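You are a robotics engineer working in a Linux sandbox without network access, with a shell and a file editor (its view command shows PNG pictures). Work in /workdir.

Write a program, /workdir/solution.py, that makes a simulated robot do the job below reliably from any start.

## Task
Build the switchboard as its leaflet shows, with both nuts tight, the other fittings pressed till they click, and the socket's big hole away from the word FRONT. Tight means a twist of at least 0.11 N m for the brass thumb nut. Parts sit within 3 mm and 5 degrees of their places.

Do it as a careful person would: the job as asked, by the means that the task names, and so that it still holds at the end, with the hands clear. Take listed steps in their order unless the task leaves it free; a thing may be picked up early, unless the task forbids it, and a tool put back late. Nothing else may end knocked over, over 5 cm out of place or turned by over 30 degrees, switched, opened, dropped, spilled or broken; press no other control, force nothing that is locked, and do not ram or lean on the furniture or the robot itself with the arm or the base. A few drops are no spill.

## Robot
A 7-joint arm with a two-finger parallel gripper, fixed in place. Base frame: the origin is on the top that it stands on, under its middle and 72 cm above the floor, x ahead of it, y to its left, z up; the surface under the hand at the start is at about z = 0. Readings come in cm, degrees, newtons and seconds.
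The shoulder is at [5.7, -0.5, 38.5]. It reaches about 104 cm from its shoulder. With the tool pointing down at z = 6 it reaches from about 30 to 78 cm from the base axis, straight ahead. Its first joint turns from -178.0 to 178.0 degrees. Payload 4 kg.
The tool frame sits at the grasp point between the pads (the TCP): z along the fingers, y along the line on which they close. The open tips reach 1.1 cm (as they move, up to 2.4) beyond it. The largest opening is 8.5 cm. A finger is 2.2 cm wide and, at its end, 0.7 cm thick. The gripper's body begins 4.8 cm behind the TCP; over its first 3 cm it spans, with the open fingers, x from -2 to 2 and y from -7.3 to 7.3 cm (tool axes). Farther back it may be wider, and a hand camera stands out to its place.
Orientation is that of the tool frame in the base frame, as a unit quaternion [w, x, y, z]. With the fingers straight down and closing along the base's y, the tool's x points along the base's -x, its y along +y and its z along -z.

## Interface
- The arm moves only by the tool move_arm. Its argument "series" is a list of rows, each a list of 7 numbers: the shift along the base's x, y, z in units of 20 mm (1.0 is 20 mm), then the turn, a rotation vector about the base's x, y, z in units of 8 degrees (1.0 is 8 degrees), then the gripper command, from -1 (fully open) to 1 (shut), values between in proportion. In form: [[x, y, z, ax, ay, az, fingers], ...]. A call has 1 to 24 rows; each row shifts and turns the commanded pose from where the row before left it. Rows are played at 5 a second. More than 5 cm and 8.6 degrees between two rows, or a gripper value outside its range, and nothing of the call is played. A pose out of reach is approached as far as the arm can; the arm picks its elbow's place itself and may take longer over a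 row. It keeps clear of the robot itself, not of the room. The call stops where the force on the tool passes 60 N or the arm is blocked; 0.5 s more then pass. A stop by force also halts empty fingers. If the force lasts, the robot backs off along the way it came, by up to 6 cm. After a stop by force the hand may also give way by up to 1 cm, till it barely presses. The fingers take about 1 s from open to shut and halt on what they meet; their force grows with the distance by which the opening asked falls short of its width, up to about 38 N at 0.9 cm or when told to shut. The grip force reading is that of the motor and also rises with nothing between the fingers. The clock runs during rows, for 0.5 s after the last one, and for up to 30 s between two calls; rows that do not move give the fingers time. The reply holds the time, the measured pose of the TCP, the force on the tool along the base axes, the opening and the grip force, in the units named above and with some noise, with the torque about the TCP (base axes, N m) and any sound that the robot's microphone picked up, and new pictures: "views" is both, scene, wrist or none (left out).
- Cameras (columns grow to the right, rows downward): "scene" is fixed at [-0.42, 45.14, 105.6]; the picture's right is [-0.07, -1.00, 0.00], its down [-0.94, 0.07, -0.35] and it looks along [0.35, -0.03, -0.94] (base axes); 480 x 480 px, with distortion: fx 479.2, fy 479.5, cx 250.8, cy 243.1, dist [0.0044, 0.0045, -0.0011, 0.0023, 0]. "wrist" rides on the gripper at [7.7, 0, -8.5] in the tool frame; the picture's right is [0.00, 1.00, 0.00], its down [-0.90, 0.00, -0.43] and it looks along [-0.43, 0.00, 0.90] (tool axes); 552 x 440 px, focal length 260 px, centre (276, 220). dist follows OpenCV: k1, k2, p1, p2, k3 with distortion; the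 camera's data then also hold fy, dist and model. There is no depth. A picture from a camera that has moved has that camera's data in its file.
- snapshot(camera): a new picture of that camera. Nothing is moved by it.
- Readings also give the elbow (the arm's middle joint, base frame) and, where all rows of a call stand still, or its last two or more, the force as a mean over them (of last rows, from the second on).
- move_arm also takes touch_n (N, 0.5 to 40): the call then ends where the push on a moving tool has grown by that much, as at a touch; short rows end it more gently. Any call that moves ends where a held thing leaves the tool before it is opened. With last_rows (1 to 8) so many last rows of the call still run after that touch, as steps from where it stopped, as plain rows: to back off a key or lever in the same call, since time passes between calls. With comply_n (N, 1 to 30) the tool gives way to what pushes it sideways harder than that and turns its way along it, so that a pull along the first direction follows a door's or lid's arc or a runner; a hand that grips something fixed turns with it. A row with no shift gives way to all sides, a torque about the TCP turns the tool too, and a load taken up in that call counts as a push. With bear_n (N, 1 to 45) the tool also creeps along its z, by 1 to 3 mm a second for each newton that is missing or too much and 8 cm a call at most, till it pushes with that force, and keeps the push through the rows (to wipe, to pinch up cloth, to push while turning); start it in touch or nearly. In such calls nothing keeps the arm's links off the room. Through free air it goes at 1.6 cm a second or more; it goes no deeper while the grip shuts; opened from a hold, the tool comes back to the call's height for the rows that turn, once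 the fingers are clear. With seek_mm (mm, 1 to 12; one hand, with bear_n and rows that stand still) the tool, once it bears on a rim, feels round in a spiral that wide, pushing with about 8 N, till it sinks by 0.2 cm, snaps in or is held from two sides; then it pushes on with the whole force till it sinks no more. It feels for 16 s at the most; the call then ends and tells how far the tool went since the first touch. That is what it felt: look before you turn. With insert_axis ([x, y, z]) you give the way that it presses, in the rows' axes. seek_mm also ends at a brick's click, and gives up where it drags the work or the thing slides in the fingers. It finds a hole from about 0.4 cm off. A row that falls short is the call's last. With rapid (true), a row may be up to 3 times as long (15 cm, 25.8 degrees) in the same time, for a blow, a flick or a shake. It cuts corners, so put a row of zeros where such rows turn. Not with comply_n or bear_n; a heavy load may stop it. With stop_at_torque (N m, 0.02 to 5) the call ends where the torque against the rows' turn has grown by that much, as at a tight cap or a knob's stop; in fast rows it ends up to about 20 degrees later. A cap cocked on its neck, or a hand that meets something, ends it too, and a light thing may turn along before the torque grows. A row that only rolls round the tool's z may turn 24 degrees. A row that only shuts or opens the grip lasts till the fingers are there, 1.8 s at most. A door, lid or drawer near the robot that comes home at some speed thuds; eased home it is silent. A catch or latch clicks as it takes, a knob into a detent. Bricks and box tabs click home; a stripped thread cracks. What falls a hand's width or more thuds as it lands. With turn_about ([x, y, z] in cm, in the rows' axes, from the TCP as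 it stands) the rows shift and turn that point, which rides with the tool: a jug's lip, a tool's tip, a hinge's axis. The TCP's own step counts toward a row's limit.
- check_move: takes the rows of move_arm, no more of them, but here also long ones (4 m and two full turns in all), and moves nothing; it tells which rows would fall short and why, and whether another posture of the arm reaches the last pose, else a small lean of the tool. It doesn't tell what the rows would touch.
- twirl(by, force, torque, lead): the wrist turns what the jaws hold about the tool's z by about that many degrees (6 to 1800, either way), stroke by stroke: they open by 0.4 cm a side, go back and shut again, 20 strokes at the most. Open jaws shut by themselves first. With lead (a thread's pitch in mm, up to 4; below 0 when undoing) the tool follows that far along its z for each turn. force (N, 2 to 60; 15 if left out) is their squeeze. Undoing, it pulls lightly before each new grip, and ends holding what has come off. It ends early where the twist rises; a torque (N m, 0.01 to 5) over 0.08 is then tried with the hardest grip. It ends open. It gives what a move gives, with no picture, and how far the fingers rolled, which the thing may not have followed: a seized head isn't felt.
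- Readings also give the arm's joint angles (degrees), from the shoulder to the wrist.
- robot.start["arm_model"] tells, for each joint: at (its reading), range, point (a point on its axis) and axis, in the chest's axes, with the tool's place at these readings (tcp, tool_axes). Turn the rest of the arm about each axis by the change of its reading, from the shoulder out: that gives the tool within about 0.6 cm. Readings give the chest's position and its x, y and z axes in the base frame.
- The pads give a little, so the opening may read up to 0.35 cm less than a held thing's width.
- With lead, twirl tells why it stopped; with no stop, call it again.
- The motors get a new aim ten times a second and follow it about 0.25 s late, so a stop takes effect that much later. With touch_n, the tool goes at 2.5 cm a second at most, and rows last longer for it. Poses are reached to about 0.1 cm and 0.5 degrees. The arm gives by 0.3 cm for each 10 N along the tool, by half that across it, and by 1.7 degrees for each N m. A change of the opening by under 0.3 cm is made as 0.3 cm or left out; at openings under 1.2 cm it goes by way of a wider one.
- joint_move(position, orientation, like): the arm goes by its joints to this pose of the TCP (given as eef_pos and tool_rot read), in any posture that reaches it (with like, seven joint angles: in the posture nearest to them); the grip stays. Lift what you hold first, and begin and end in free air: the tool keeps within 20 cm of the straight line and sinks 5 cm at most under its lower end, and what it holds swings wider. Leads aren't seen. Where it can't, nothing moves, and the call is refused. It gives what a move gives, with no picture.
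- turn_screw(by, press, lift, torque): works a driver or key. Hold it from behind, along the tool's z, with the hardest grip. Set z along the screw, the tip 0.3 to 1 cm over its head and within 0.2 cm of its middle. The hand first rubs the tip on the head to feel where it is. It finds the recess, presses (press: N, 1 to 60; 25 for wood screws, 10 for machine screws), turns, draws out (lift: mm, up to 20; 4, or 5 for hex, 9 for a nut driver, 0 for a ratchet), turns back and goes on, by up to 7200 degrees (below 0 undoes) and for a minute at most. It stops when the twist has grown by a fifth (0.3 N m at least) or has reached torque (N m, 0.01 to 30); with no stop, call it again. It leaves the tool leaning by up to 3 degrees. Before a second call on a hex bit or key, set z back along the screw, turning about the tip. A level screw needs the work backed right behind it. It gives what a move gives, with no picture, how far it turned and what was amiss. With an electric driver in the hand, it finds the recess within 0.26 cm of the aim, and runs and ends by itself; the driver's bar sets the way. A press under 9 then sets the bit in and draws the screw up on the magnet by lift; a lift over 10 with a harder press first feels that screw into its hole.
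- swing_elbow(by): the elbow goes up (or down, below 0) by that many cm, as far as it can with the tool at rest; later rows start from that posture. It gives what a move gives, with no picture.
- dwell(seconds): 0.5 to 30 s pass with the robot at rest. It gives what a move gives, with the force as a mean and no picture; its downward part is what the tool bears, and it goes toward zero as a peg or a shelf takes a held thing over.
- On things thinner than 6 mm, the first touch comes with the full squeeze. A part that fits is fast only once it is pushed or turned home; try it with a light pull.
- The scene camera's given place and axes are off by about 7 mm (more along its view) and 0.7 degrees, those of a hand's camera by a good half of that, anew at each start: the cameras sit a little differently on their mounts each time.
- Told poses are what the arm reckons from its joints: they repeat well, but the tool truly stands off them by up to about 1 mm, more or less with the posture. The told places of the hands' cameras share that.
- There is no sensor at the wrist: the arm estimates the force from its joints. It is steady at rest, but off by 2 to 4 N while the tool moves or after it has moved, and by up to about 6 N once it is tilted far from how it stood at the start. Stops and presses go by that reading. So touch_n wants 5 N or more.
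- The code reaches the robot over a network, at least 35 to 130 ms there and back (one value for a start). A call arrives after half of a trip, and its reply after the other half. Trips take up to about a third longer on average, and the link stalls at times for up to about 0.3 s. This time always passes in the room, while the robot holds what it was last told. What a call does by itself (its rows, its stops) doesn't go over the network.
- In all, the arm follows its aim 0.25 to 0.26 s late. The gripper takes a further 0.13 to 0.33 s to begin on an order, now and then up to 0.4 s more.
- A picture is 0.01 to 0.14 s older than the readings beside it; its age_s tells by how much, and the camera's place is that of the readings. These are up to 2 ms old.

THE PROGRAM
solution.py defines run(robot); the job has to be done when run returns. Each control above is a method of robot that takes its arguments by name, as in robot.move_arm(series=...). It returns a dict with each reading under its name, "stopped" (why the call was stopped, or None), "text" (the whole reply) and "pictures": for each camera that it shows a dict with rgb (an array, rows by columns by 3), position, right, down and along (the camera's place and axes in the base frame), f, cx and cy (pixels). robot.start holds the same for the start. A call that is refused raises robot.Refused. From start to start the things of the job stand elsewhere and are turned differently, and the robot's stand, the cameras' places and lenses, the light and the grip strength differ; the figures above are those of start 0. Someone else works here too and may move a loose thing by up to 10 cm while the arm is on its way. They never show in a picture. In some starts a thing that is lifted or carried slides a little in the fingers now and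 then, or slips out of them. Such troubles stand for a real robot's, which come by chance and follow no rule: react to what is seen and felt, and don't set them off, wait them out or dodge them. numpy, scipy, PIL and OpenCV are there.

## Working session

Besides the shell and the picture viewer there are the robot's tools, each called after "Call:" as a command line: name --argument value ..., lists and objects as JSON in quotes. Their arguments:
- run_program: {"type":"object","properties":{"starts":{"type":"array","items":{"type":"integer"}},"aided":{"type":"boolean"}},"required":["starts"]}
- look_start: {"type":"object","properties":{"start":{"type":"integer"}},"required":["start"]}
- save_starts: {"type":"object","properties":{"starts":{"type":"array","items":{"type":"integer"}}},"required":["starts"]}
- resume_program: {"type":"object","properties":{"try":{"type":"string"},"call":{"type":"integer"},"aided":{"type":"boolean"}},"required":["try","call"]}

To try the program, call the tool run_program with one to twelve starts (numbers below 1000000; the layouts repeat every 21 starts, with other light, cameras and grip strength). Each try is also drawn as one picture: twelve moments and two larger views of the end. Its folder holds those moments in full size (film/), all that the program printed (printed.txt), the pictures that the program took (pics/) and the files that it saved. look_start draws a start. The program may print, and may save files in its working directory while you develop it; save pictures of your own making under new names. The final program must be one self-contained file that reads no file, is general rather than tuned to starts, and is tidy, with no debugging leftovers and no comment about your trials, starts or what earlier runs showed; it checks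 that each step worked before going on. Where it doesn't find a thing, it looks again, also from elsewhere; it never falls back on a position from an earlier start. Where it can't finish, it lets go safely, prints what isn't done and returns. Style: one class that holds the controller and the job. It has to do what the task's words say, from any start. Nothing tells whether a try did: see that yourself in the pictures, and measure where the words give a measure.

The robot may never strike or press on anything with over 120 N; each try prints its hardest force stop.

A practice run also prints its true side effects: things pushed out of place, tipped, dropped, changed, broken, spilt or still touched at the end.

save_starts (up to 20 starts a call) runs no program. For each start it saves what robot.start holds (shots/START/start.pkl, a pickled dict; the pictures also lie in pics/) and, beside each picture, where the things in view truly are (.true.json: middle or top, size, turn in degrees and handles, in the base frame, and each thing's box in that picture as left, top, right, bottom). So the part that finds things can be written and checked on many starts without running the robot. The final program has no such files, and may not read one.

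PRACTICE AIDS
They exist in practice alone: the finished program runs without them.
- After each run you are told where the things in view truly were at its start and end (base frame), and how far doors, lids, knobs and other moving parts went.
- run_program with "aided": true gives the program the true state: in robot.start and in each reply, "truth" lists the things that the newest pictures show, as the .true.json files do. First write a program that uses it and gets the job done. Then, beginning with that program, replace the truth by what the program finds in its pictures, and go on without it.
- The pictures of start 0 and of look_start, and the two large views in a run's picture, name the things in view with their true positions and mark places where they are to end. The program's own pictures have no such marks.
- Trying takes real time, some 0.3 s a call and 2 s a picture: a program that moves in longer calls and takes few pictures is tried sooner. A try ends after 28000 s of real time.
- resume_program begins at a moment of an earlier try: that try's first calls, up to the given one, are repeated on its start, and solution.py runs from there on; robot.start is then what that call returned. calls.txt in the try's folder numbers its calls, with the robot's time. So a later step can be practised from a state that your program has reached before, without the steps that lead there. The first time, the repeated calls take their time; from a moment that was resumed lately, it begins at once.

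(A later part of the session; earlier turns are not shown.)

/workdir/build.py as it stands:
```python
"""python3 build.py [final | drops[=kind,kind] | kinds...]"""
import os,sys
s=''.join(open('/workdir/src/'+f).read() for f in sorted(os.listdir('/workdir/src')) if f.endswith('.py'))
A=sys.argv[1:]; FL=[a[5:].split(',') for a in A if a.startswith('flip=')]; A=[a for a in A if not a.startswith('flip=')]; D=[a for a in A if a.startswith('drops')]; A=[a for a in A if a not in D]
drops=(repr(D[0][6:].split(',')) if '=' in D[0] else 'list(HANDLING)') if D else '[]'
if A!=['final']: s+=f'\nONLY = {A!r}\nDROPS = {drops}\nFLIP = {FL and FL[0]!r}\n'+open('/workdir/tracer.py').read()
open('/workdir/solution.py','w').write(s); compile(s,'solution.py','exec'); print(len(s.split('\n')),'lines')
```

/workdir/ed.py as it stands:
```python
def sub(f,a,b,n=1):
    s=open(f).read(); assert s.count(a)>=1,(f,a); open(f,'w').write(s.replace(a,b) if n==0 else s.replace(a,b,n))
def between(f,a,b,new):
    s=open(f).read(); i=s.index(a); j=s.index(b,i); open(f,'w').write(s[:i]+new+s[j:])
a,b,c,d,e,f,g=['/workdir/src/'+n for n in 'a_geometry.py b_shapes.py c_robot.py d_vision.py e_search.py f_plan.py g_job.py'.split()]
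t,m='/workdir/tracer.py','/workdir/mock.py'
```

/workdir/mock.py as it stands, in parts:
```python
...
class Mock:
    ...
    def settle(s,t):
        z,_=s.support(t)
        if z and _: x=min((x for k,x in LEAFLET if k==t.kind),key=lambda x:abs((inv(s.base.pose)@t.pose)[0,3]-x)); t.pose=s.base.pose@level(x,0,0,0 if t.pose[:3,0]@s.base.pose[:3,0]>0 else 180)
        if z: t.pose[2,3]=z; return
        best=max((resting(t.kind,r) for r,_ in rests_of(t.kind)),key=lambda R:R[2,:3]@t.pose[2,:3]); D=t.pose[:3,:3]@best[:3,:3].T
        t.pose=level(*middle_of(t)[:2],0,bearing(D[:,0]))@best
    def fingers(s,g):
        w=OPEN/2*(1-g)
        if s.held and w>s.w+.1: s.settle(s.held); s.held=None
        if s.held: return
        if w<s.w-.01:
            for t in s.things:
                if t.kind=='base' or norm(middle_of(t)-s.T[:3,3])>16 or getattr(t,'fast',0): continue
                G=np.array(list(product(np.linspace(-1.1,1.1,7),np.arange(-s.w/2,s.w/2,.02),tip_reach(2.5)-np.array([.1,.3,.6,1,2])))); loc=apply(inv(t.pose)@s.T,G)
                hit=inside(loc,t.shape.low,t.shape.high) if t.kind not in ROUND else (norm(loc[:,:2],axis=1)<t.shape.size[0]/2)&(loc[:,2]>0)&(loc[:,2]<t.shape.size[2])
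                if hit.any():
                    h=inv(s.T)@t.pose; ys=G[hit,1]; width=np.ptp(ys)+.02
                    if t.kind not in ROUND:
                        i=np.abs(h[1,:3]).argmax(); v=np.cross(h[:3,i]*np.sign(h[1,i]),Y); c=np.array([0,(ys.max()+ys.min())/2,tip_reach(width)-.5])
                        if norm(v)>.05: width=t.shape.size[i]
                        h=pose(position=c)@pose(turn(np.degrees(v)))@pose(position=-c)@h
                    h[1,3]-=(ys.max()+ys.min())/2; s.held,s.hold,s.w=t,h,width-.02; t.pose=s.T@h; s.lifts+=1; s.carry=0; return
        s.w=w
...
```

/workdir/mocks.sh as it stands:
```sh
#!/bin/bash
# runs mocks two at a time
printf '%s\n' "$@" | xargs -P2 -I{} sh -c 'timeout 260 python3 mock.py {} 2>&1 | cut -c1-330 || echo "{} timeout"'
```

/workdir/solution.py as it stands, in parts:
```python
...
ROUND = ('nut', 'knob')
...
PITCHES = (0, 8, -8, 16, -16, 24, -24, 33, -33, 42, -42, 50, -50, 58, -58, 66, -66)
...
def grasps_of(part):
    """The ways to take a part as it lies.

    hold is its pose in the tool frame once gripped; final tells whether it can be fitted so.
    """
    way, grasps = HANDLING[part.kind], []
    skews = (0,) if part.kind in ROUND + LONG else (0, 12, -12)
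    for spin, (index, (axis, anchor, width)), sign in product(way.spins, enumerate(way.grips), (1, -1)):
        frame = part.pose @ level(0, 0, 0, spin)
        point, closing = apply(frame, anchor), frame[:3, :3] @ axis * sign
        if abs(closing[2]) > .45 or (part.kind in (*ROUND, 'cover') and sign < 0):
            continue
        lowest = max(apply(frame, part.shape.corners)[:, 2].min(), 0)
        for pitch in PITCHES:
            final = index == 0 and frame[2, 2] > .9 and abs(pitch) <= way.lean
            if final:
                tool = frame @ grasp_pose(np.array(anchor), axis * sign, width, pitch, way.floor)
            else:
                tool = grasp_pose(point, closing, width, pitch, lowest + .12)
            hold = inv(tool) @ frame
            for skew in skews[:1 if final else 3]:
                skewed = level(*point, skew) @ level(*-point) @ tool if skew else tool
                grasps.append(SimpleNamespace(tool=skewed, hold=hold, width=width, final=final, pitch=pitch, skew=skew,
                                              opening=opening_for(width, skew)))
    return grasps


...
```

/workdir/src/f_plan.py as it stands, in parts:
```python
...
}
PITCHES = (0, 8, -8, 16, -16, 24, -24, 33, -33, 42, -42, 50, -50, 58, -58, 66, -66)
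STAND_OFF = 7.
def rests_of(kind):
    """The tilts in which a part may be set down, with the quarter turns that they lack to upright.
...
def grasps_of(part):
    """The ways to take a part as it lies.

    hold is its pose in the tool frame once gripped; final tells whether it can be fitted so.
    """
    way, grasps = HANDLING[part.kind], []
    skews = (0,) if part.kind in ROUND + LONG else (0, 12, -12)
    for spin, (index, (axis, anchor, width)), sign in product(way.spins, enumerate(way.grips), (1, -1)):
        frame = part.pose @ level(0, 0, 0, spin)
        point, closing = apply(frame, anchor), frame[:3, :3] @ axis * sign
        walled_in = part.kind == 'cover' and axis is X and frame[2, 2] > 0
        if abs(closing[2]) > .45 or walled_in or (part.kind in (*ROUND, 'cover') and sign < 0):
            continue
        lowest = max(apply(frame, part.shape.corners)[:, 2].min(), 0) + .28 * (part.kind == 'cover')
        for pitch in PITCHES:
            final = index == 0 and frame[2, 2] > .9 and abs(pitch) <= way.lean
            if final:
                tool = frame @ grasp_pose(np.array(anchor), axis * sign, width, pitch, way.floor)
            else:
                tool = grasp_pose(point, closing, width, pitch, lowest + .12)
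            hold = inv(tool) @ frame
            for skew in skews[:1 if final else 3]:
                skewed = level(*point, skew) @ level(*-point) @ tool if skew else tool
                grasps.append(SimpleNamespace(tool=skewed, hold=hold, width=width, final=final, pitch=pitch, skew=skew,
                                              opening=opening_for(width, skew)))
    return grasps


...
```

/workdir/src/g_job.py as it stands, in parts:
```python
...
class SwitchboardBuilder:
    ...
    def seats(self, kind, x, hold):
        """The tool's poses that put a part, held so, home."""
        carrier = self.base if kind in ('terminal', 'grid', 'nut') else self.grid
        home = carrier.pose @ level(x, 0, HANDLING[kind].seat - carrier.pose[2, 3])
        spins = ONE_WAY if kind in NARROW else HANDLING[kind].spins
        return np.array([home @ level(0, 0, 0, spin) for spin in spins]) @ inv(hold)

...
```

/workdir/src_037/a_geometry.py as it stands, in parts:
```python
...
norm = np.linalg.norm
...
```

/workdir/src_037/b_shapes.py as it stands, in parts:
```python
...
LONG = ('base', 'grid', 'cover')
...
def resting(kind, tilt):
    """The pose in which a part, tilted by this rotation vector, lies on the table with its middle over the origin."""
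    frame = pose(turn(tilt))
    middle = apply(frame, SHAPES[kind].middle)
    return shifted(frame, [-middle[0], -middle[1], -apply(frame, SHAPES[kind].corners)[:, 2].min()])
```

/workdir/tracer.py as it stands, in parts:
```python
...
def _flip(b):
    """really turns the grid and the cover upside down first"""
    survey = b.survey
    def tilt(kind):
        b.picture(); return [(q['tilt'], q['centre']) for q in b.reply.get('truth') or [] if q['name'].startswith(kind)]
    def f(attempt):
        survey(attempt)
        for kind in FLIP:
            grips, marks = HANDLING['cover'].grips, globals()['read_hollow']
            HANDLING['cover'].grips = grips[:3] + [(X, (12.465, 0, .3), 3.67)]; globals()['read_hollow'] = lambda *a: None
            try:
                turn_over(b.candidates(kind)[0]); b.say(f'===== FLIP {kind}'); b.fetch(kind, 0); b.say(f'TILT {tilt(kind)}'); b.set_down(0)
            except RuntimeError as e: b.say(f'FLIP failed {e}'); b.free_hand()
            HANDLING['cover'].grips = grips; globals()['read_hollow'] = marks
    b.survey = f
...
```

```bash
cd /workdir && cat > e58.py <<'E'
from ed import *
sub(f,"42, -42, 50, -50,","42, -42, -46, 50, -50,")
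sub(m,"best=max((resting(t.kind,r) for r,_ in rests_of(t.kind)),","best=max((resting(t.kind,r) for r,q in rests_of(t.kind) if q!=.5),")
sub(m,"if norm(v)>.05: width=t.shape.size[i]","if norm(v)>.05 and t.kind not in LONG: width=t.shape.size[i]")
sub(t,"""    survey = b.survey
""","""    survey, seats = b.survey, b.seats
    b.seats = lambda kind, x, hold: seats(kind if b.grid or kind != 'cover' else 'grid', x, hold)
""")
E
PYTHONPATH=. python3 e58.py; FLIP="grid cover" ./mocks.sh 6 12; for s in 6 12; do grep -v "travel()\|swing\|follow_assembly\|^    [a-z]\|take_stock\|settle\|check \|^  #.*move_\|unwind\|calib" v/trace$s.txt | cut -c1-130 | sed '/terminal/q' | head -60; done
```

```text
The switchboard is built.
== 12 t 1144 compute 117 calls 422 pics 54 lifts 25 refusals 0 noway 1 swings 17 [] []
The switchboard is built.
== 6 t 1171 compute 124 calls 450 pics 63 lifts 27 refusals 3 noway 0 swings 12 ['pen grid 4.10', 'pen grid 4.10', 'pen grid 4.10', 'pen grid 4.10', 'pen grid 4.10', 'pen cover 0.92'] []
===== FLIP grid
#15 t40 plan_grasp() -> grasp[75. 31.  2. -2.  8. 15.] fin0 p-8 sk0 w5.5 c307 
#19 t56 recognise() -> grid[13.98 26.71  0.41] y-90.0 up-1.00 ag0.92 tr1.50 
#19 t56 plan_grasp() -> grasp[75. 31.  2. -2.  8. 15.] fin0 p-8 sk0 w5.5 c301 
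#24 t63 take() -> True w5.5 [ 0.83 -0.    1.32] rot[ 7.96 -0.    0.  ]
#24 t63 plan_set_down(0) -> P[45.25  3.27  2.22][-2.  8. 14.] 
#30 t78 plan_grasp() -> grasp[  48.   41.    2.  -58.   31. -118.] fin0 p66 sk0 w2.6 c193 
#33 t85 recognise() -> grid[45.86  3.46  0.4 ] y-160.1 up-1.00 ag0.96 tr1.54 
#33 t85 plan_grasp() -> grasp[  48.   41.    2.  -58.   31. -118.] fin0 p66 sk0 w2.6 c188 
#38 t92 take() -> True w2.58 [-0.46 -2.35  2.06] rot[-52.34  -0.     0.  ]
#38 t92 plan_set_down(0) -> P[47.3   6.37  3.55][-45.  16.  70.] 
#49 t119 search(grid, 0) -> None 
#49 t119 plan_grasp() -> grasp[12. 41.  3. -8. -1. 98.] fin1 p-8 sk0 w2.6 c5 
#51 t125 recognise() -> grid[45.83  3.51  0.39] y20.0 up1.00 ag0.94 tr1.52 
#51 t125 plan_grasp() -> grasp[12. 41.  3. -8. -1. 98.] fin1 p-8 sk0 w2.6 c3 
#56 t132 take() -> True w2.56 [ 0.1  -2.35  2.64] rot[-7.97 -0.   -0.  ]
TILT []
#57 t133 plan_set_down(0) -> P[10.99 67.02  2.62][ -8.  -1. 101.] 
===== FLIP cover
#64 t151 plan_grasp() -> grasp[43. 44.  3. -0. -0. 47.] fin0 p0 sk0 w0.6 c303 
#67 t158 recognise() -> cover[35.79 29.98  0.64] y90.1 up-1.00 ag0.93 tr1.52 
#67 t158 plan_grasp() -> grasp[43. 44.  3. -0. -0. 47.] fin0 p0 sk0 w0.6 c301 
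#72 t164 take() -> True w0.54 [ 0.   -2.62  1.4 ] rot[-0.03 -0.    0.  ]
#72 t164 plan_set_down(0) -> P[16.35 29.43  2.7 ][ 0. -0. 29.] 
#77 t180 plan_grasp() -> grasp[74. 34.  3. -4.  7. 26.] fin0 p-8 sk0 w0.6 c301 
#79 t182 recognise() -> cover[13.75 29.02  0.65] y100.1 up-1.00 ag0.92 tr1.51 
#79 t182 plan_grasp() -> grasp[74. 35.  3. -4.  7. 26.] fin0 p-8 sk0 w0.6 c301 
#84 t188 take() -> True w0.54 [ 0.78 -2.62  1.43] rot[ 7.96 -0.    0.  ]
#84 t188 plan_set_down(0) -> P[ 9.86 27.51  2.83][  5.   6. -37.] 
#89 t200 plan_grasp() -> grasp[ 93.  56.   3. -28.  37.  37.] fin0 p-46 sk0 w3.7 c185 
#91 t205 recognise() -> cover[ 8.54 29.89  0.66] y40.1 up-1.00 ag0.92 tr1.52 
#91 t205 plan_grasp() -> grasp[ 93.  56.   3. -28.  37.  37.] fin0 p-46 sk0 w3.7 c182 
#96 t212 take() -> True w3.66 [  0.47 -12.46   1.67] rot[41.22 -0.    0.  ]
#96 t212 plan_set_down(0) -> P[38.36  6.24  2.84][ -46.   50. -137.] 
#109 t247 search(cover, 0) -> None 
#109 t247 plan_grasp() -> grasp[ 5. 47.  2. -0.  0. -5.] fin1 p0 sk0 w5.8 c3 
#111 t252 recognise() -> cover[50.81  3.91  0.65] y0.1 up1.00 ag0.90 tr1.49 
#111 t252 plan_grasp() -> grasp[ 5. 47.  2. -0.  0. -5.] fin1 p0 sk0 w5.8 c3 
#116 t259 take() -> True w5.78 [-2.2   0.    2.16] rot[ 0. -0. -0.]
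TILT []
#117 t260 plan_set_down(0) -> P[39.15 20.77  2.16][  -0.   -0. -112.] 
===== ('terminal', 0) t=271.8
===== FLIP grid
#14 t41 plan_grasp() -> grasp[  6.  27.   3.   4.  24. -10.] fin0 p-24 sk0 w2.6 c319 
#16 t58 recognise() -> grid[20.52  6.08  0.43] y-94.0 up-1.00 ag0.95 tr1.54 
#16 t58 plan_grasp() -> grasp[  6.  27.   3.   4.  24. -10.] fin0 p-24 sk0 w2.6 c314 
#21 t64 take() -> True w2.56 [ 0.77 -2.35  1.77] rot[23.31  0.    0.  ]
#21 t64 plan_set_down(0) -> P[27.56 43.    2.72][ 16.  18. -43.] 
#26 t77 plan_grasp() -> grasp[ 47.  65.   3.  27.  37. -37.] fin0 p-46 sk0 w2.6 c183 
#28 t80 recognise() -> grid[27.18 45.32  0.42] y-79.9 up-1.00 ag0.87 tr1.43 
#28 t80 plan_grasp() -> grasp[ 47.  65.   3.  27.  37. -37.] fin0 p-46 sk0 w2.6 c182 
#33 t87 take() -> True w2.58 [ 0.58 -2.35  1.9 ] rot[41.22 -0.    0.  ]
#33 t87 plan_set_down(0) -> P[13.56 50.67  2.69][ 67.  14. 102.] 
#44 t110 search(grid, 0) -> None 
#44 t110 plan_grasp() -> grasp[88. 54.  3. -7.  4. 62.] fin1 p-8 sk0 w2.6 c3 
#46 t114 recognise() -> grid[10.3  49.85  0.44] y60.1 up1.00 ag0.94 tr1.52 
#46 t114 plan_grasp() -> grasp[88. 54.  3. -7.  4. 62.] fin1 p-8 sk0 w2.6 c2 
#51 t121 take() -> True w2.58 [ 0.1  -2.35  2.63] rot[-7.97  0.   -0.  ]
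TILT []
#52 t123 plan_set_down(0) -> P[16.98 48.69  2.62][ 1.  8. -7.] 
===== FLIP cover
#58 t132 plan_grasp() -> grasp[-11.  30.   3.   2.  -8.  12.] fin0 p8 sk0 w3.7 c304 
#61 t140 recognise() -> cover[40.22  6.89  0.64] y91.0 up-1.00 ag0.88 tr1.47 
#61 t140 plan_grasp() -> grasp[-11.  30.   3.   2.  -8.  12.] fin0 p8 sk0 w3.7 c303 
#66 t147 take() -> True w3.64 [  0.04 -12.46   1.59] rot[-7.95  0.    0.  ]
#66 t147 plan_set_down(0) -> P[42.38 16.6   2.87][ -2.  -8. -16.] 
#71 t156 plan_grasp() -> grasp[ 76.  38.   3. -42. -19. 114.] fin0 p-46 sk0 w3.7 c189 
#74 t163 recognise() -> cover[40.41 28.93  0.66] y-80.0 up-1.00 ag0.93 tr1.53 
#74 t163 plan_grasp() -> grasp[ 76.  38.   3. -42. -19. 114.] fin0 p-46 sk0 w3.7 c185 
#79 t170 take() -> True w3.64 [  0.47 -12.47   1.67] rot[41.22  0.    0.  ]
#79 t170 plan_set_down(0) -> P[33.12 25.72  2.84][ -61.   31. -117.] 
#82 t180 plan_set_down(0) -> P[ 16.52 -22.6    2.84][ -29.   61. -155.] 
#95 t224 search(cover, 0) -> None 
#95 t224 plan_grasp() -> grasp[-83.  41.   2.   2.   8. -17.] fin1 p-8 sk0 w5.8 c6 
#97 t228 recognise() -> cover[ 12.05 -34.46   0.66] y80.0 up1.00 ag0.92 tr1.52 
#97 t228 plan_grasp() -> grasp[-83.  41.   2.   2.   8. -17.] fin1 p-8 sk0 w5.8 c6 
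#102 t235 take() -> True w5.78 [-2.04 -0.    2.61] rot[-7.97  0.   -0.  ]
TILT []
#103 t237 plan_set_down(0) -> P[  4.18 -36.53   2.3 ][  5.   6. -43.] 
===== ('terminal', 0) t=248.0
```

```bash
cd /workdir && cat > e59.py <<'E'
from ed import *
sub(f,"""        walled_in = part.kind == 'cover' and axis is X and frame[2, 2] > 0
        if abs(closing[2]) > .45 or walled_in or (part.kind in (*ROUND, 'cover') and sign < 0):
            continue
""","""        if abs(closing[2]) > .45 or (part.kind in (*ROUND, 'cover') and sign < 0):
            continue
""")
sub(f,"""        for pitch in PITCHES:
""","""        for pitch in PITCHES:
            if part.kind == 'cover' and axis is X and (frame[2, 2] > 0 or abs(pitch) < 45):
                continue
""")
sub(f,"""    hold is its pose in the tool frame once gripped; final tells whether it can be fitted so.
""","""    hold is its pose in the tool frame once gripped; final tells whether it can be fitted so.
    The cover's end walls serve only to roll it over when its hollow side is up.
""")
E
PYTHONPATH=. python3 e59.py; python3 build.py flip=grid,cover grid nut rocker cover; grep -n "^FLIP\|^ONLY\|^DROPS" solution.py
```

```text
2232 lines
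ery part once (run 033)
2097:ONLY = ['grid', 'nut', 'rocker', 'cover']
2098:DROPS = []
2099:FLIP = ['grid', 'cover']
```

Call:
run_program --starts '[180,181,182,183]' --aided true

```text
start 180: the program ran to its end; ended at 952 s after 293 calls; force stops 0; side effects: none; picture: runs/038_start180/film.png
truly, at the start (base frame, cm): switchboard base middle [30.5, 3.7, 3.7], turned -88.0 degrees; grid frame middle [20.5, 6.1, 0.4], turned -94.0 degrees; terminal block middle [17.5, 28.2, 0.8], turned 5.0 degrees; brass thumb nut middle [30.5, 24.4, 0.5], turned -90.0 degrees; rocker module middle [19.9, 35.5, 1.1], turned -63.0 degrees; rocker module middle [35.4, 47.7, 1.1], turned 108.0 degrees; rocker module middle [39.6, -17.6, 1.1], turned -158.0 degrees; fan regulator module middle [8.3, 34.9, 2.3], turned -111.0 degrees; red indicator module middle [20.5, -22.1, 1.1], turned 83.0 degrees; socket module middle [51.0, 39.3, 1.8], turned 127.0 degrees; black charger module middle [45.7, 50.3, 1.1], turned 111.0 degrees; cover plate middle [40.2, 6.9, 0.7], turned -89.0 degrees; regulator knob middle [25.2, 23.9, 0.8], turned -62.0 degrees; ball top middle [38.8, -32.2, 1.6], turned -90.0 degrees; steel thumb nut middle [34.8, -26.5, 0.5], turned -90.0 degrees; arcade stick leaflet middle [58.1, -50.5, 13.3], turned -90.0 degrees
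truly, at the end (base frame, cm): switchboard base middle [30.9, 3.6, 3.7], turned -87.0 degrees; grid frame middle [31.0, 3.6, 6.0], turned -87.0 degrees; terminal block middle [17.5, 28.2, 0.8], turned 5.0 degrees; rocker module middle [30.6, 10.6, 6.2], turned -87.0 degrees; rocker module middle [30.7, 8.3, 6.2], turned 93.0 degrees; rocker module middle [30.5, 13.0, 6.2], turned 91.0 degrees; fan regulator module middle [8.3, 34.9, 2.3], turned -111.0 degrees; red indicator module middle [20.5, -22.1, 1.1], turned 83.0 degrees; socket module middle [51.0, 39.3, 1.8], turned 127.0 degrees; black charger module middle [45.7, 50.3, 1.1], turned 111.0 degrees; cover plate middle [31.0, 3.6, 7.1], turned -87.0 degrees; regulator knob middle [25.2, 23.9, 0.8], turned -62.0 degrees; switchboard leaflet middle [56.3, 5.9, 13.3], turned -92.0 degrees
Setback: the nut slipped out of the fingers.
The switchboard is built.
t 952.5 calls 293

start 181: the program ran to its end; ended at 2483 s after 790 calls; force stops 0; side effects: none; picture: runs/038_start181/film.png
truly, at the start (base frame, cm): switchboard base middle [27.8, 32.0, 3.7], turned -82.0 degrees; grid frame middle [8.1, 41.2, 0.4], turned 53.0 degrees; terminal block middle [40.9, 63.1, 0.8], turned 12.0 degrees; brass thumb nut middle [25.7, 52.1, 0.5], turned -108.0 degrees; brass thumb nut middle [16.1, 18.7, 0.5], turned -57.0 degrees; rocker module middle [23.9, 58.2, 1.1], turned 28.0 degrees; rocker module middle [31.3, 54.4, 1.1], turned -85.0 degrees; rocker module middle [48.6, 7.3, 1.1], turned -121.0 degrees; fan regulator module middle [40.1, 50.9, 2.3], turned -107.0 degrees; red indicator module middle [32.9, 4.8, 1.1], turned 113.0 degrees; socket module middle [20.3, 69.9,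 1.8], turned 101.0 degrees; black charger module middle [25.1, 76.7, 1.1], turned 1.0 degrees; cover plate middle [40.3, 31.5, 0.7], turned -88.0 degrees; regulator knob middle [51.1, 69.1, 0.8], turned 124.0 degrees
truly, at the end (base frame, cm): switchboard base middle [27.8, 32.0, 3.7], turned -82.0 degrees; grid frame middle [27.8, 32.1, 6.0], turned -82.0 degrees; terminal block middle [40.9, 63.1, 0.8], turned 12.0 degrees; brass thumb nut middle [26.1, 44.3, 6.8], turned -116.0 degrees; brass thumb nut middle [29.6, 19.8, 6.8], turned -161.0 degrees; rocker module middle [27.2, 36.8, 6.2], turned -82.0 degrees; rocker module middle [26.8, 39.1, 6.2], turned -82.0 degrees; rocker module middle [26.5, 41.4, 6.2], turned -82.0 degrees; fan regulator module middle [40.1, 50.9, 2.3], turned -107.0 degrees; red indicator module middle [32.9, 4.8, 1.1], turned 113.0 degrees; socket module middle [20.3, 69.9, 1.8], turned 101.0 degrees; black charger module middle [25.1, 76.7, 1.1], turned 1.0 degrees; cover plate middle [9.7, 30.3, 2.9], turned -68.0 degrees; regulator knob middle [51.1, 69.1, 0.8], turned 124.0 degrees; switchboard leaflet middle [56.3, 38.0, 13.3], turned -88.0 degrees
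Setback: the fingers met something on the way to the nut.
Setback: the cover is not in sight.
Setback: the cover is not in sight.
Setback: the cover is not in sight.
Setback: the cover is not in sight.
Setback: the cover is not in sight.
Not fitted: cover.
t 2482.7 calls 790

start 182: the program ran to its end; ended at 866 s after 275 calls; force stops 0; side effects: none; picture: runs/038_start182/film.png
truly, at the start (base frame, cm): switchboard base middle [26.2, 39.7, 3.7], turned -90.0 degrees; grid frame middle [16.6, 36.2, 0.4], turned -87.0 degrees; terminal block middle [18.4, 65.6, 0.8], turned 55.0 degrees; brass thumb nut middle [18.7, 55.8, 0.5], turned 6.0 degrees; brass thumb nut middle [27.9, 20.3, 0.5], turned 123.0 degrees; rocker module middle [1.6, 52.5, 1.1], turned -5.0 degrees; rocker module middle [2.3, 67.0, 1.1], turned 129.0 degrees; rocker module middle [5.2, 26.9, 1.1], turned 172.0 degrees; fan regulator module middle [30.6, 76.7, 2.3], turned -132.0 degrees; red indicator module middle [32.5, 11.9, 1.1], turned 147.0 degrees; socket module middle [36.3, 56.8, 1.8], turned 67.0 degrees; black charger module middle [29.4, 65.3, 1.1], turned 77.0 degrees; cover plate middle [35.9, 35.5, 0.7], turned -90.0 degrees; regulator knob middle [46.8, 68.5, 0.8], turned 61.0 degrees; switchboard leaflet middle [51.5, 40.9, 13.3], turned -93.0 degrees
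truly, at the end (base frame, cm): switchboard base middle [26.0, 39.7, 3.7], turned -90.0 degrees; grid frame middle [26.0, 39.6, 6.0], turned -90.0 degrees; terminal block middle [18.4, 65.6, 0.8], turned 55.0 degrees; rocker module middle [26.1, 46.6, 6.2], turned -90.0 degrees; rocker module middle [26.1, 44.3, 6.2], turned 90.0 degrees; rocker module middle [26.1, 49.0, 6.2], turned -90.0 degrees; fan regulator module middle [30.6, 76.7, 2.3], turned -132.0 degrees; red indicator module middle [32.5, 11.9, 1.1], turned 147.0 degrees; socket module middle [36.3, 56.8, 1.8], turned 67.0 degrees; black charger module middle [29.4, 65.3, 1.1], turned 77.0 degrees; cover plate middle [26.0, 39.6, 7.1], turned -90.0 degrees; regulator knob middle [46.8, 68.5, 0.8], turned 61.0 degrees; switchboard leaflet middle [51.5, 40.9, 13.3], turned -93.0 degrees; steel thumb nut middle [23.8, 3.5, 0.5], turned -90.0 degrees
The switchboard is built.
t 866.1 calls 275

start 183: the program ran to its end; ended at 1002 s after 338 calls; force stops 0; side effects: none; picture: runs/038_start183/film.png
truly, at the start (base frame, cm): switchboard base middle [31.1, 37.4, 3.7], turned -89.0 degrees; grid frame middle [17.5, 41.7, 0.4], turned -96.0 degrees; terminal block middle [38.1, 68.0, 0.8], turned -56.0 degrees; brass thumb nut middle [17.6, 61.8, 0.5], turned -116.0 degrees; brass thumb nut middle [20.0, 23.5, 0.5], turned 90.0 degrees; rocker module middle [40.5, 59.1, 1.1], turned 160.0 degrees; rocker module middle [24.1, 67.1, 1.1], turned 143.0 degrees; rocker module middle [44.9, 11.0, 1.1], turned 177.0 degrees; fan regulator module middle [35.4, 77.1, 2.3], turned -24.0 degrees; red indicator module middle [35.3, 14.0, 1.1], turned 16.0 degrees; socket module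 middle [18.2, 75.2, 1.8], turned 83.0 degrees; black charger module middle [43.5, 81.7, 1.1], turned 127.0 degrees; cover plate middle [40.8, 40.0, 0.7], turned -90.0 degrees; regulator knob middle [34.2, 57.8, 0.8], turned 11.0 degrees; ball top middle [38.8, 2.8, 1.6], turned -90.0 degrees; steel thumb nut middle [34.8, 8.5, 0.5], turned -90.0 degrees
truly, at the end (base frame, cm): switchboard base middle [31.0, 37.4, 3.7], turned -89.0 degrees; grid frame middle [31.0, 37.4, 6.0], turned -88.0 degrees; terminal block middle [38.1, 68.0, 0.8], turned -56.0 degrees; rocker module middle [30.8, 44.5, 6.2], turned -88.0 degrees; rocker module middle [30.9, 42.1, 6.2], turned 91.0 degrees; rocker module middle [30.7, 46.8, 6.2], turned -88.0 degrees; fan regulator module middle [35.4, 77.1, 2.3], turned -24.0 degrees; red indicator module middle [35.3, 14.0, 1.1], turned 16.0 degrees; socket module middle [18.2, 75.3, 1.8], turned 80.0 degrees; black charger module middle [43.5, 81.7, 1.1], turned 127.0 degrees; cover plate middle [31.0, 37.4, 7.1], turned -88.0 degrees; regulator knob middle [34.2, 57.8, 0.8], turned 11.0 degrees; switchboard leaflet middle [59.4, 45.9, 13.3], turned -90.0 degrees; steel thumb nut middle [28.8, 8.5, 0.5], turned -90.0 degrees; steel thumb nut middle [34.8, 8.5, 0.5], turned -90.0 degrees; dust washer middle [22.3, 3.5, 0.6], turned -90.0 degrees
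Setback: the grid does not go down.
The switchboard is built.
t 1002.2 calls 338
```

```bash
cd /workdir; for s in 180 181 182 183; do echo "#### $s"; grep -v "travel()\|swing\|follow_assembly\|^    [a-z]\|take_stock\|settle\|check \|^  #.*move_\|unwind\|calib\|twirl" runs/038_start$s/trace.txt | grep "=====\|TILT\|!!\|FLIP\|take_off\|unscrew\|search\|press_home" | cut -c1-110 | head -48 | tr '\n' '|' | sed 's/ \+/ /g'; echo; done
```

```text
#### 180
===== FLIP grid|#44 t118 search(grid, 0) -> None |!! #53 t132 travel: the grid slipped out of the fingers|FLIP failed the grid slipped out of the fingers|===== FLIP cover|#63 t153 search(cover, 0) -> None |TILT [(0, [40.2, 7.2, 3.9])]|===== ('grid', 0) t=176.0|===== ('nut', -12.4) t=204.6|!! #100 t216 take: the nut slipped out of the fingers|#105 t226 search(nut, -12.4) -> None |===== ('nut', 12.4) t=446.2|===== ('rocker', -9.4) t=679.0|#209 t797 press_home() -> True |===== ('rocker', -7.050000000000001) t=797.0|#243 t862 press_home() -> True |===== ('rocker', -4.7) t=862.5|#273 t918 press_home() -> True |===== ('cover', 0) t=917.9|#291 t950 press_home() -> True |
#### 181
===== FLIP grid|#46 t114 search(grid, 0) -> None |TILT [(0, [2.2, 63.2, 3.7])]|===== FLIP cover|!! #164 t452 search: the cover is not in sight|FLIP failed the cover is not in sight|===== ('grid', 0) t=452.3|===== ('nut', -12.4) t=480.1|===== ('nut', 12.4) t=706.8|!! #215 t720 take: the fingers met something on the way to the nut|===== ('rocker', -9.4) t=956.1|#319 t1094 press_home() -> True |===== ('rocker', -7.050000000000001) t=1094.3|#350 t1152 press_home() -> True |===== ('rocker', -4.7) t=1151.6|#379 t1206 press_home() -> True |===== ('cover', 0) t=1205.8|!! #462 t1468 search: the cover is not in sight|!! #544 t1738 search: the cover is not in sight|!!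 #624 t1985 search: the cover is not in sight|!! #704 t2232 search: the cover is not in sight|!! #788 t2481 search: the cover is not in sight|
#### 182
===== FLIP grid|!! #33 t81 take: the grid slipped out of the fingers|FLIP failed the grid slipped out of the fingers|===== FLIP cover|#43 t110 search(cover, 0) -> None |!! #50 t122 take: the cover slipped out of the fingers|FLIP failed the cover slipped out of the fingers|===== ('grid', 0) t=124.6|#55 t132 search(grid, 0) -> None |===== ('nut', -12.4) t=176.6|===== ('nut', 12.4) t=403.8|===== ('rocker', -9.4) t=624.1|#180 t703 press_home() -> True |===== ('rocker', -7.050000000000001) t=702.7|#225 t784 press_home() -> True |===== ('rocker', -4.7) t=784.2|#256 t837 press_home() -> True |===== ('cover', 0) t=836.9|#273 t864 press_home() -> True |
#### 183
===== FLIP grid|#45 t114 search(grid, 0) -> None |TILT [(0, [5.5, 67.1, 3.6])]|===== FLIP cover|FLIP failed the cover slipped out of the fingers|===== ('grid', 0) t=191.7|#94 t213 search(grid, 0) -> None |!! #110 t241 complete: the grid does not go down|===== ('nut', -12.4) t=273.3|===== ('nut', 12.4) t=501.1|===== ('rocker', -9.4) t=726.6|#226 t805 press_home() -> True |===== ('rocker', -7.050000000000001) t=804.7|#276 t896 press_home() -> True |===== ('rocker', -4.7) t=895.6|#307 t952 press_home() -> True |===== ('cover', 0) t=951.9|#336 t1000 press_home() -> True |
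```

```bash
cd /workdir && for s in 180 181 182 183; do echo "#### $s"; sed "/^===== ('grid/q" runs/038_start$s/trace.txt | grep -v "travel()\|swing\|follow_assembly\|^    [a-z]\|take_stock\|settle\|check \|unwind\|calib\|twirl" | sed 's/ \+/ /g' | cut -c1-190 | head -27; done
```

```text
#### 180
===== FLIP grid
#14 t42 plan_grasp() -> grasp[ 6. 27. 3. 4. 24. -10.] fin0 p-24 sk0 w2.6 c319 
#16 t60 recognise() -> grid[20.45 5.97 0.42] y-93.7 up-1.00 ag0.90 tr1.28 
#16 t60 plan_grasp() -> grasp[ 6. 27. 3. 4. 24. -10.] fin0 p-24 sk0 w2.6 c313 
 #19 move_ {'touch_n': 10} z2.61 F[2.2, 2.7, -1.9] w4.17 
#21 t67 take() -> True w2.57 [ 0.58 -2.35 1.73] rot[23.28 -0. 0. ]
#21 t67 plan_set_down(0) -> P[27.71 43.03 2.62][ 16. 18. -43.] 
 #24 move_ {'touch_n': 7} z2.64 F[1.7, 1.1, 0.5] w2.57 
#26 t80 plan_grasp() -> grasp[ 47. 65. 3. 27. 37. -37.] fin0 p-46 sk0 w2.6 c184 
#28 t82 recognise() -> grid[27.37 45.24 0.4 ] y-79.9 up-1.00 ag0.86 tr1.18 
#28 t82 plan_grasp() -> grasp[ 46. 65. 3. 27. 37. -36.] fin0 p-46 sk0 w2.6 c182 
 #31 move_ {'touch_n': 10} z2.39 F[3.1, 1.9, -3.6] w4.17 
#33 t89 take() -> True w2.57 [ 0.36 -2.35 2.02] rot[41.2 0. 0. ]
#33 t89 plan_set_down(0) -> P[13.59 50.66 2.94][ 67. 14. 102.] 
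 #37 move_ {'touch_n': 7} z2.89 F[1.2, -0.3, 2.1] w2.57 
#44 t118 search(grid, 0) -> None 
#44 t118 plan_grasp() -> grasp[71. 52. 3. 14. -8. 60.] fin0 p16 sk0 w2.6 c104 
#46 t122 recognise() -> grid[15.16 54.83 0.41] y41.3 up1.00 ag0.90 tr1.40 
#46 t122 plan_grasp() -> grasp[71. 52. 3. 14. -8. 60.] fin0 p16 sk0 w2.6 c103 
 #49 move_ {'touch_n': 10} z2.74 F[2.0, 3.0, -1.1] w4.17 
#51 t129 take() -> True w2.57 [-0.14 -2.35 2.8 ] rot[15.79 0. -0. ]
#51 t129 plan_set_down(0) -> P[12.57 50.83 2.74][13. -9. 55.] 
 #53 move_ {} z5.3 F[1.4, 1.2, -2.3] w0.0 stopped in row 4: the held thing left the tool; the commanded pose is now the measured one
!! #53 t132 travel: the grid slipped out of the fingers
FLIP failed the grid slipped out of the fingers
 #54 move_ {'touch_n': 25} z5.71 F[1.4, 0.0, -2.6] w0.0 stopped in row 1: the held thing left the tool; the commanded pose is now the measured one
===== FLIP cover
#### 181
===== FLIP grid
#13 t39 plan_grasp() -> grasp[ 85. 43. 2. -0. -0. -122.] fin0 p0 sk0 w2.6 c303 
#15 t54 recognise() -> grid[ 8.12 41.23 0.37] y53.4 up-1.00 ag0.87 tr1.44 
#15 t54 plan_grasp() -> grasp[ 85. 43. 2. -0. -0. -122.] fin0 p0 sk0 w2.6 c302 
 #18 move_ {'touch_n': 10} z2.44 F[-1.0, 0.5, 1.0] w4.2 
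#20 t60 take() -> True w2.55 [0.01 2.35 1.74] rot[0.01 0. 0. ]
#20 t60 plan_set_down(0) -> P[ 8.3 41.88 2.54][ 0. 0. -57.] 
 #23 move_ {'touch_n': 7} z2.49 F[0.1, 1.7, 3.4] w2.55 
#25 t69 plan_grasp() -> grasp[ 67. 58. 3. 28. 37. -37.] fin0 p-46 sk0 w2.6 c186 
#27 t73 recognise() -> grid[ 9.48 39.92 0.38] y119.9 up-1.00 ag0.83 tr1.38 
#27 t73 plan_grasp() -> grasp[ 67. 58. 3. 28. 37. -37.] fin0 p-46 sk0 w2.6 c185 
 #30 move_ {'touch_n': 10} z2.53 F[1.9, 0.6, -1.2] w4.17 
#32 t80 take() -> True w2.55 [0.52 2.35 1.87] rot[41.22 -0. 0. ]
#32 t80 plan_set_down(0) -> P[ 5.68 41.73 2.73][67. -9. 83.] 
#35 t88 plan_set_down(0) -> P[ 6.81 61.82 2.73][68. -2. 88.] 
 #39 move_ {'touch_n': 7} z2.83 F[1.9, -0.9, 3.3] w2.55 
#46 t114 search(grid, 0) -> None 
#46 t114 plan_grasp() -> grasp[94. 61. 2. 0. 0. 68.] fin1 p0 sk0 w2.6 c6 
#48 t119 recognise() -> grid[ 2.16 63.14 0.39] y-108.1 up1.00 ag0.91 tr1.48 
#48 t119 plan_grasp() -> grasp[94. 61. 2. 0. 0. 68.] fin1 p0 sk0 w2.6 c5 
 #51 move_ {'touch_n': 10} z2.47 F[0.3, 0.4, 1.1] w4.13 
#53 t126 take() -> True w2.55 [0.04 2.35 2.48] rot[-0. -0. -0.]
TILT [(0, [2.2, 63.2, 3.7])]
#54 t127 plan_set_down(0) -> P[ 4.86 62.94 2.48][ 0. 0. 59.] 
 #57 move_ {'touch_n': 7} z2.45 F[-1.4, 1.3, 3.6] w2.55 
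===== FLIP cover
#59 t134 plan_grasp() -> grasp[40. 45. 2. -0. -0. 52.] fin0 p0 sk0 w5.8 c301 
#### 182
===== FLIP grid
#13 t36 plan_grasp() -> grasp[ 72. 36. 2. 0. -0. -69.] fin0 p0 sk0 w2.6 c304 
#16 t53 recognise() -> grid[16.61 36.24 0.38] y-86.7 up-1.00 ag0.91 tr1.46 
#16 t53 plan_grasp() -> grasp[ 72. 36. 2. 0. -0. -69.] fin0 p0 sk0 w2.6 c302 
 #19 move_ {'touch_n': 10} z2.51 F[-0.2, 2.8, 1.6] w4.2 
#21 t60 take() -> True w2.57 [ 0.05 -2.35 1.74] rot[-0.08 -0. 0. ]
#21 t60 plan_set_down(0) -> P[ 8.35 39.95 2.54][ 0. -0. 3.] 
 #24 move_ {'touch_n': 7} z2.98 F[-0.4, 3.5, 1.4] w2.57 stopped in row 7: the force on the tool changed by as much as was asked; 's line, as far along as the tool got
#26 t71 plan_grasp() -> grasp[88. 63. 3. -2. 46. 2.] fin0 p-46 sk0 w2.6 c181 
#28 t74 recognise() -> grid[ 5.9 39.95 0.37] y-0.3 up-1.00 ag0.85 tr1.19 
#28 t74 plan_grasp() -> grasp[88. 63. 3. -2. 46. 2.] fin0 p-46 sk0 w2.6 c180 
 #31 move_ {'touch_n': 10} z2.43 F[1.0, 3.1, 3.3] w4.17 
 #33 move_ {} z5.81 F[1.0, -0.4, 2.6] w0.0 stopped in row 4: the held thing left the tool; the commanded pose is now the measured one
!! #33 t81 take: the grid slipped out of the fingers
FLIP failed the grid slipped out of the fingers
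 #34 move_ {'touch_n': 25} z10.82 F[1.7, 1.9, 1.3] w0.0 
===== FLIP cover
#43 t110 search(cover, 0) -> None 
#43 t110 plan_grasp() -> grasp[55. 52. 2. -5. 7. 35.] fin1 p-8 sk0 w5.8 c8 
#45 t115 recognise() -> cover[35.88 35.58 0.65] y89.7 up1.00 ag0.69 tr1.04 
#45 t115 plan_grasp() -> grasp[55. 52. 2. -5. 7. 35.] fin1 p-8 sk0 w5.8 c7 
 #48 move_ {'touch_n': 10} z2.29 F[1.7, 1.8, 2.6] w6.6 
 #50 move_ {} z5.6 F[-1.8, 2.1, 2.3] w3.67 stopped in row 3: the held thing left the tool; the commanded pose is now the measured one
!! #50 t122 take: the cover slipped out of the fingers
FLIP failed the cover slipped out of the fingers
 #51 move_ {'touch_n': 25} z11.62 F[-0.5, 1.7, 1.0] w0.0 
===== ('grid', 0) t=124.6
#### 183
===== FLIP grid
#14 t41 plan_grasp() -> grasp[74. 43. 2. 0. 0. 9.] fin0 p0 sk0 w5.5 c301 
#17 t58 recognise() -> grid[17.59 41.8 0.42] y-96.2 up-1.00 ag0.83 tr1.41 
#17 t58 plan_grasp() -> grasp[74. 43. 2. 0. 0. 9.] fin0 p0 sk0 w5.5 c300 
 #20 move_ {'touch_n': 10} z2.1 F[-1.4, -0.1, -0.1] w7.12 
#22 t64 take() -> True w5.48 [ 0.03 -0. 1.3 ] rot[0.04 0. 0. ]
#22 t64 plan_set_down(0) -> P[ 9.51 39.83 2.1 ][-0. 0. 55.] 
 #25 move_ {'touch_n': 7} z2.11 F[-2.2, 0.6, 5.3] w5.48 
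#27 t72 plan_grasp() -> grasp[ 70. 60. 3. 16. 43. -20.] fin0 p-46 sk0 w2.6 c181 
#29 t77 recognise() -> grid[ 9.64 39.82 0.38] y-39.7 up-1.00 ag0.86 tr1.44 
#29 t77 plan_grasp() -> grasp[ 70. 60. 3. 16. 43. -20.] fin0 p-46 sk0 w2.6 c179 
 #32 move_ {'touch_n': 10} z2.43 F[-1.9, -1.4, -0.4] w4.2 
#34 t84 take() -> True w2.56 [ 0.58 -2.35 1.82] rot[41.21 0. 0. ]
#34 t84 plan_set_down(0) -> P[ 9.26 39.77 2.65][68. 1. 91.] 
#34 t84 plan_set_down(0) -> P[ 9.26 59.77 2.65][ 64. -23. 70.] 
 #38 move_ {'touch_n': 7} z2.75 F[-2.7, -3.0, 2.5] w2.56 
#45 t114 search(grid, 0) -> None 
#45 t114 plan_grasp() -> grasp[89. 69. 2. -0. -0. 54.] fin1 p0 sk0 w2.6 c3 
#47 t119 recognise() -> grid[ 5.52 67.03 0.41] y53.0 up1.00 ag0.90 tr1.46 
#47 t119 plan_grasp() -> grasp[89. 69. 2. -0. -0. 54.] fin1 p0 sk0 w2.6 c2 
 #50 move_ {'touch_n': 10} z2.48 F[-2.0, -2.2, -1.2] w4.16 
#52 t126 take() -> True w2.56 [ 0.03 -2.35 2.49] rot[-0. -0. -0.]
TILT [(0, [5.5, 67.1, 3.6])]
#53 t127 plan_set_down(0) -> P[ 7.2 57.02 2.49][-0. 0. 61.] 
 #56 move_ {'touch_n': 7} z2.46 F[-2.8, -0.4, 2.6] w2.56 
===== FLIP cover
#58 t135 plan_grasp() -> grasp[47. 55. 3. -0. -0. 43.] fin0 p0 sk0 w0.6 c304 
```

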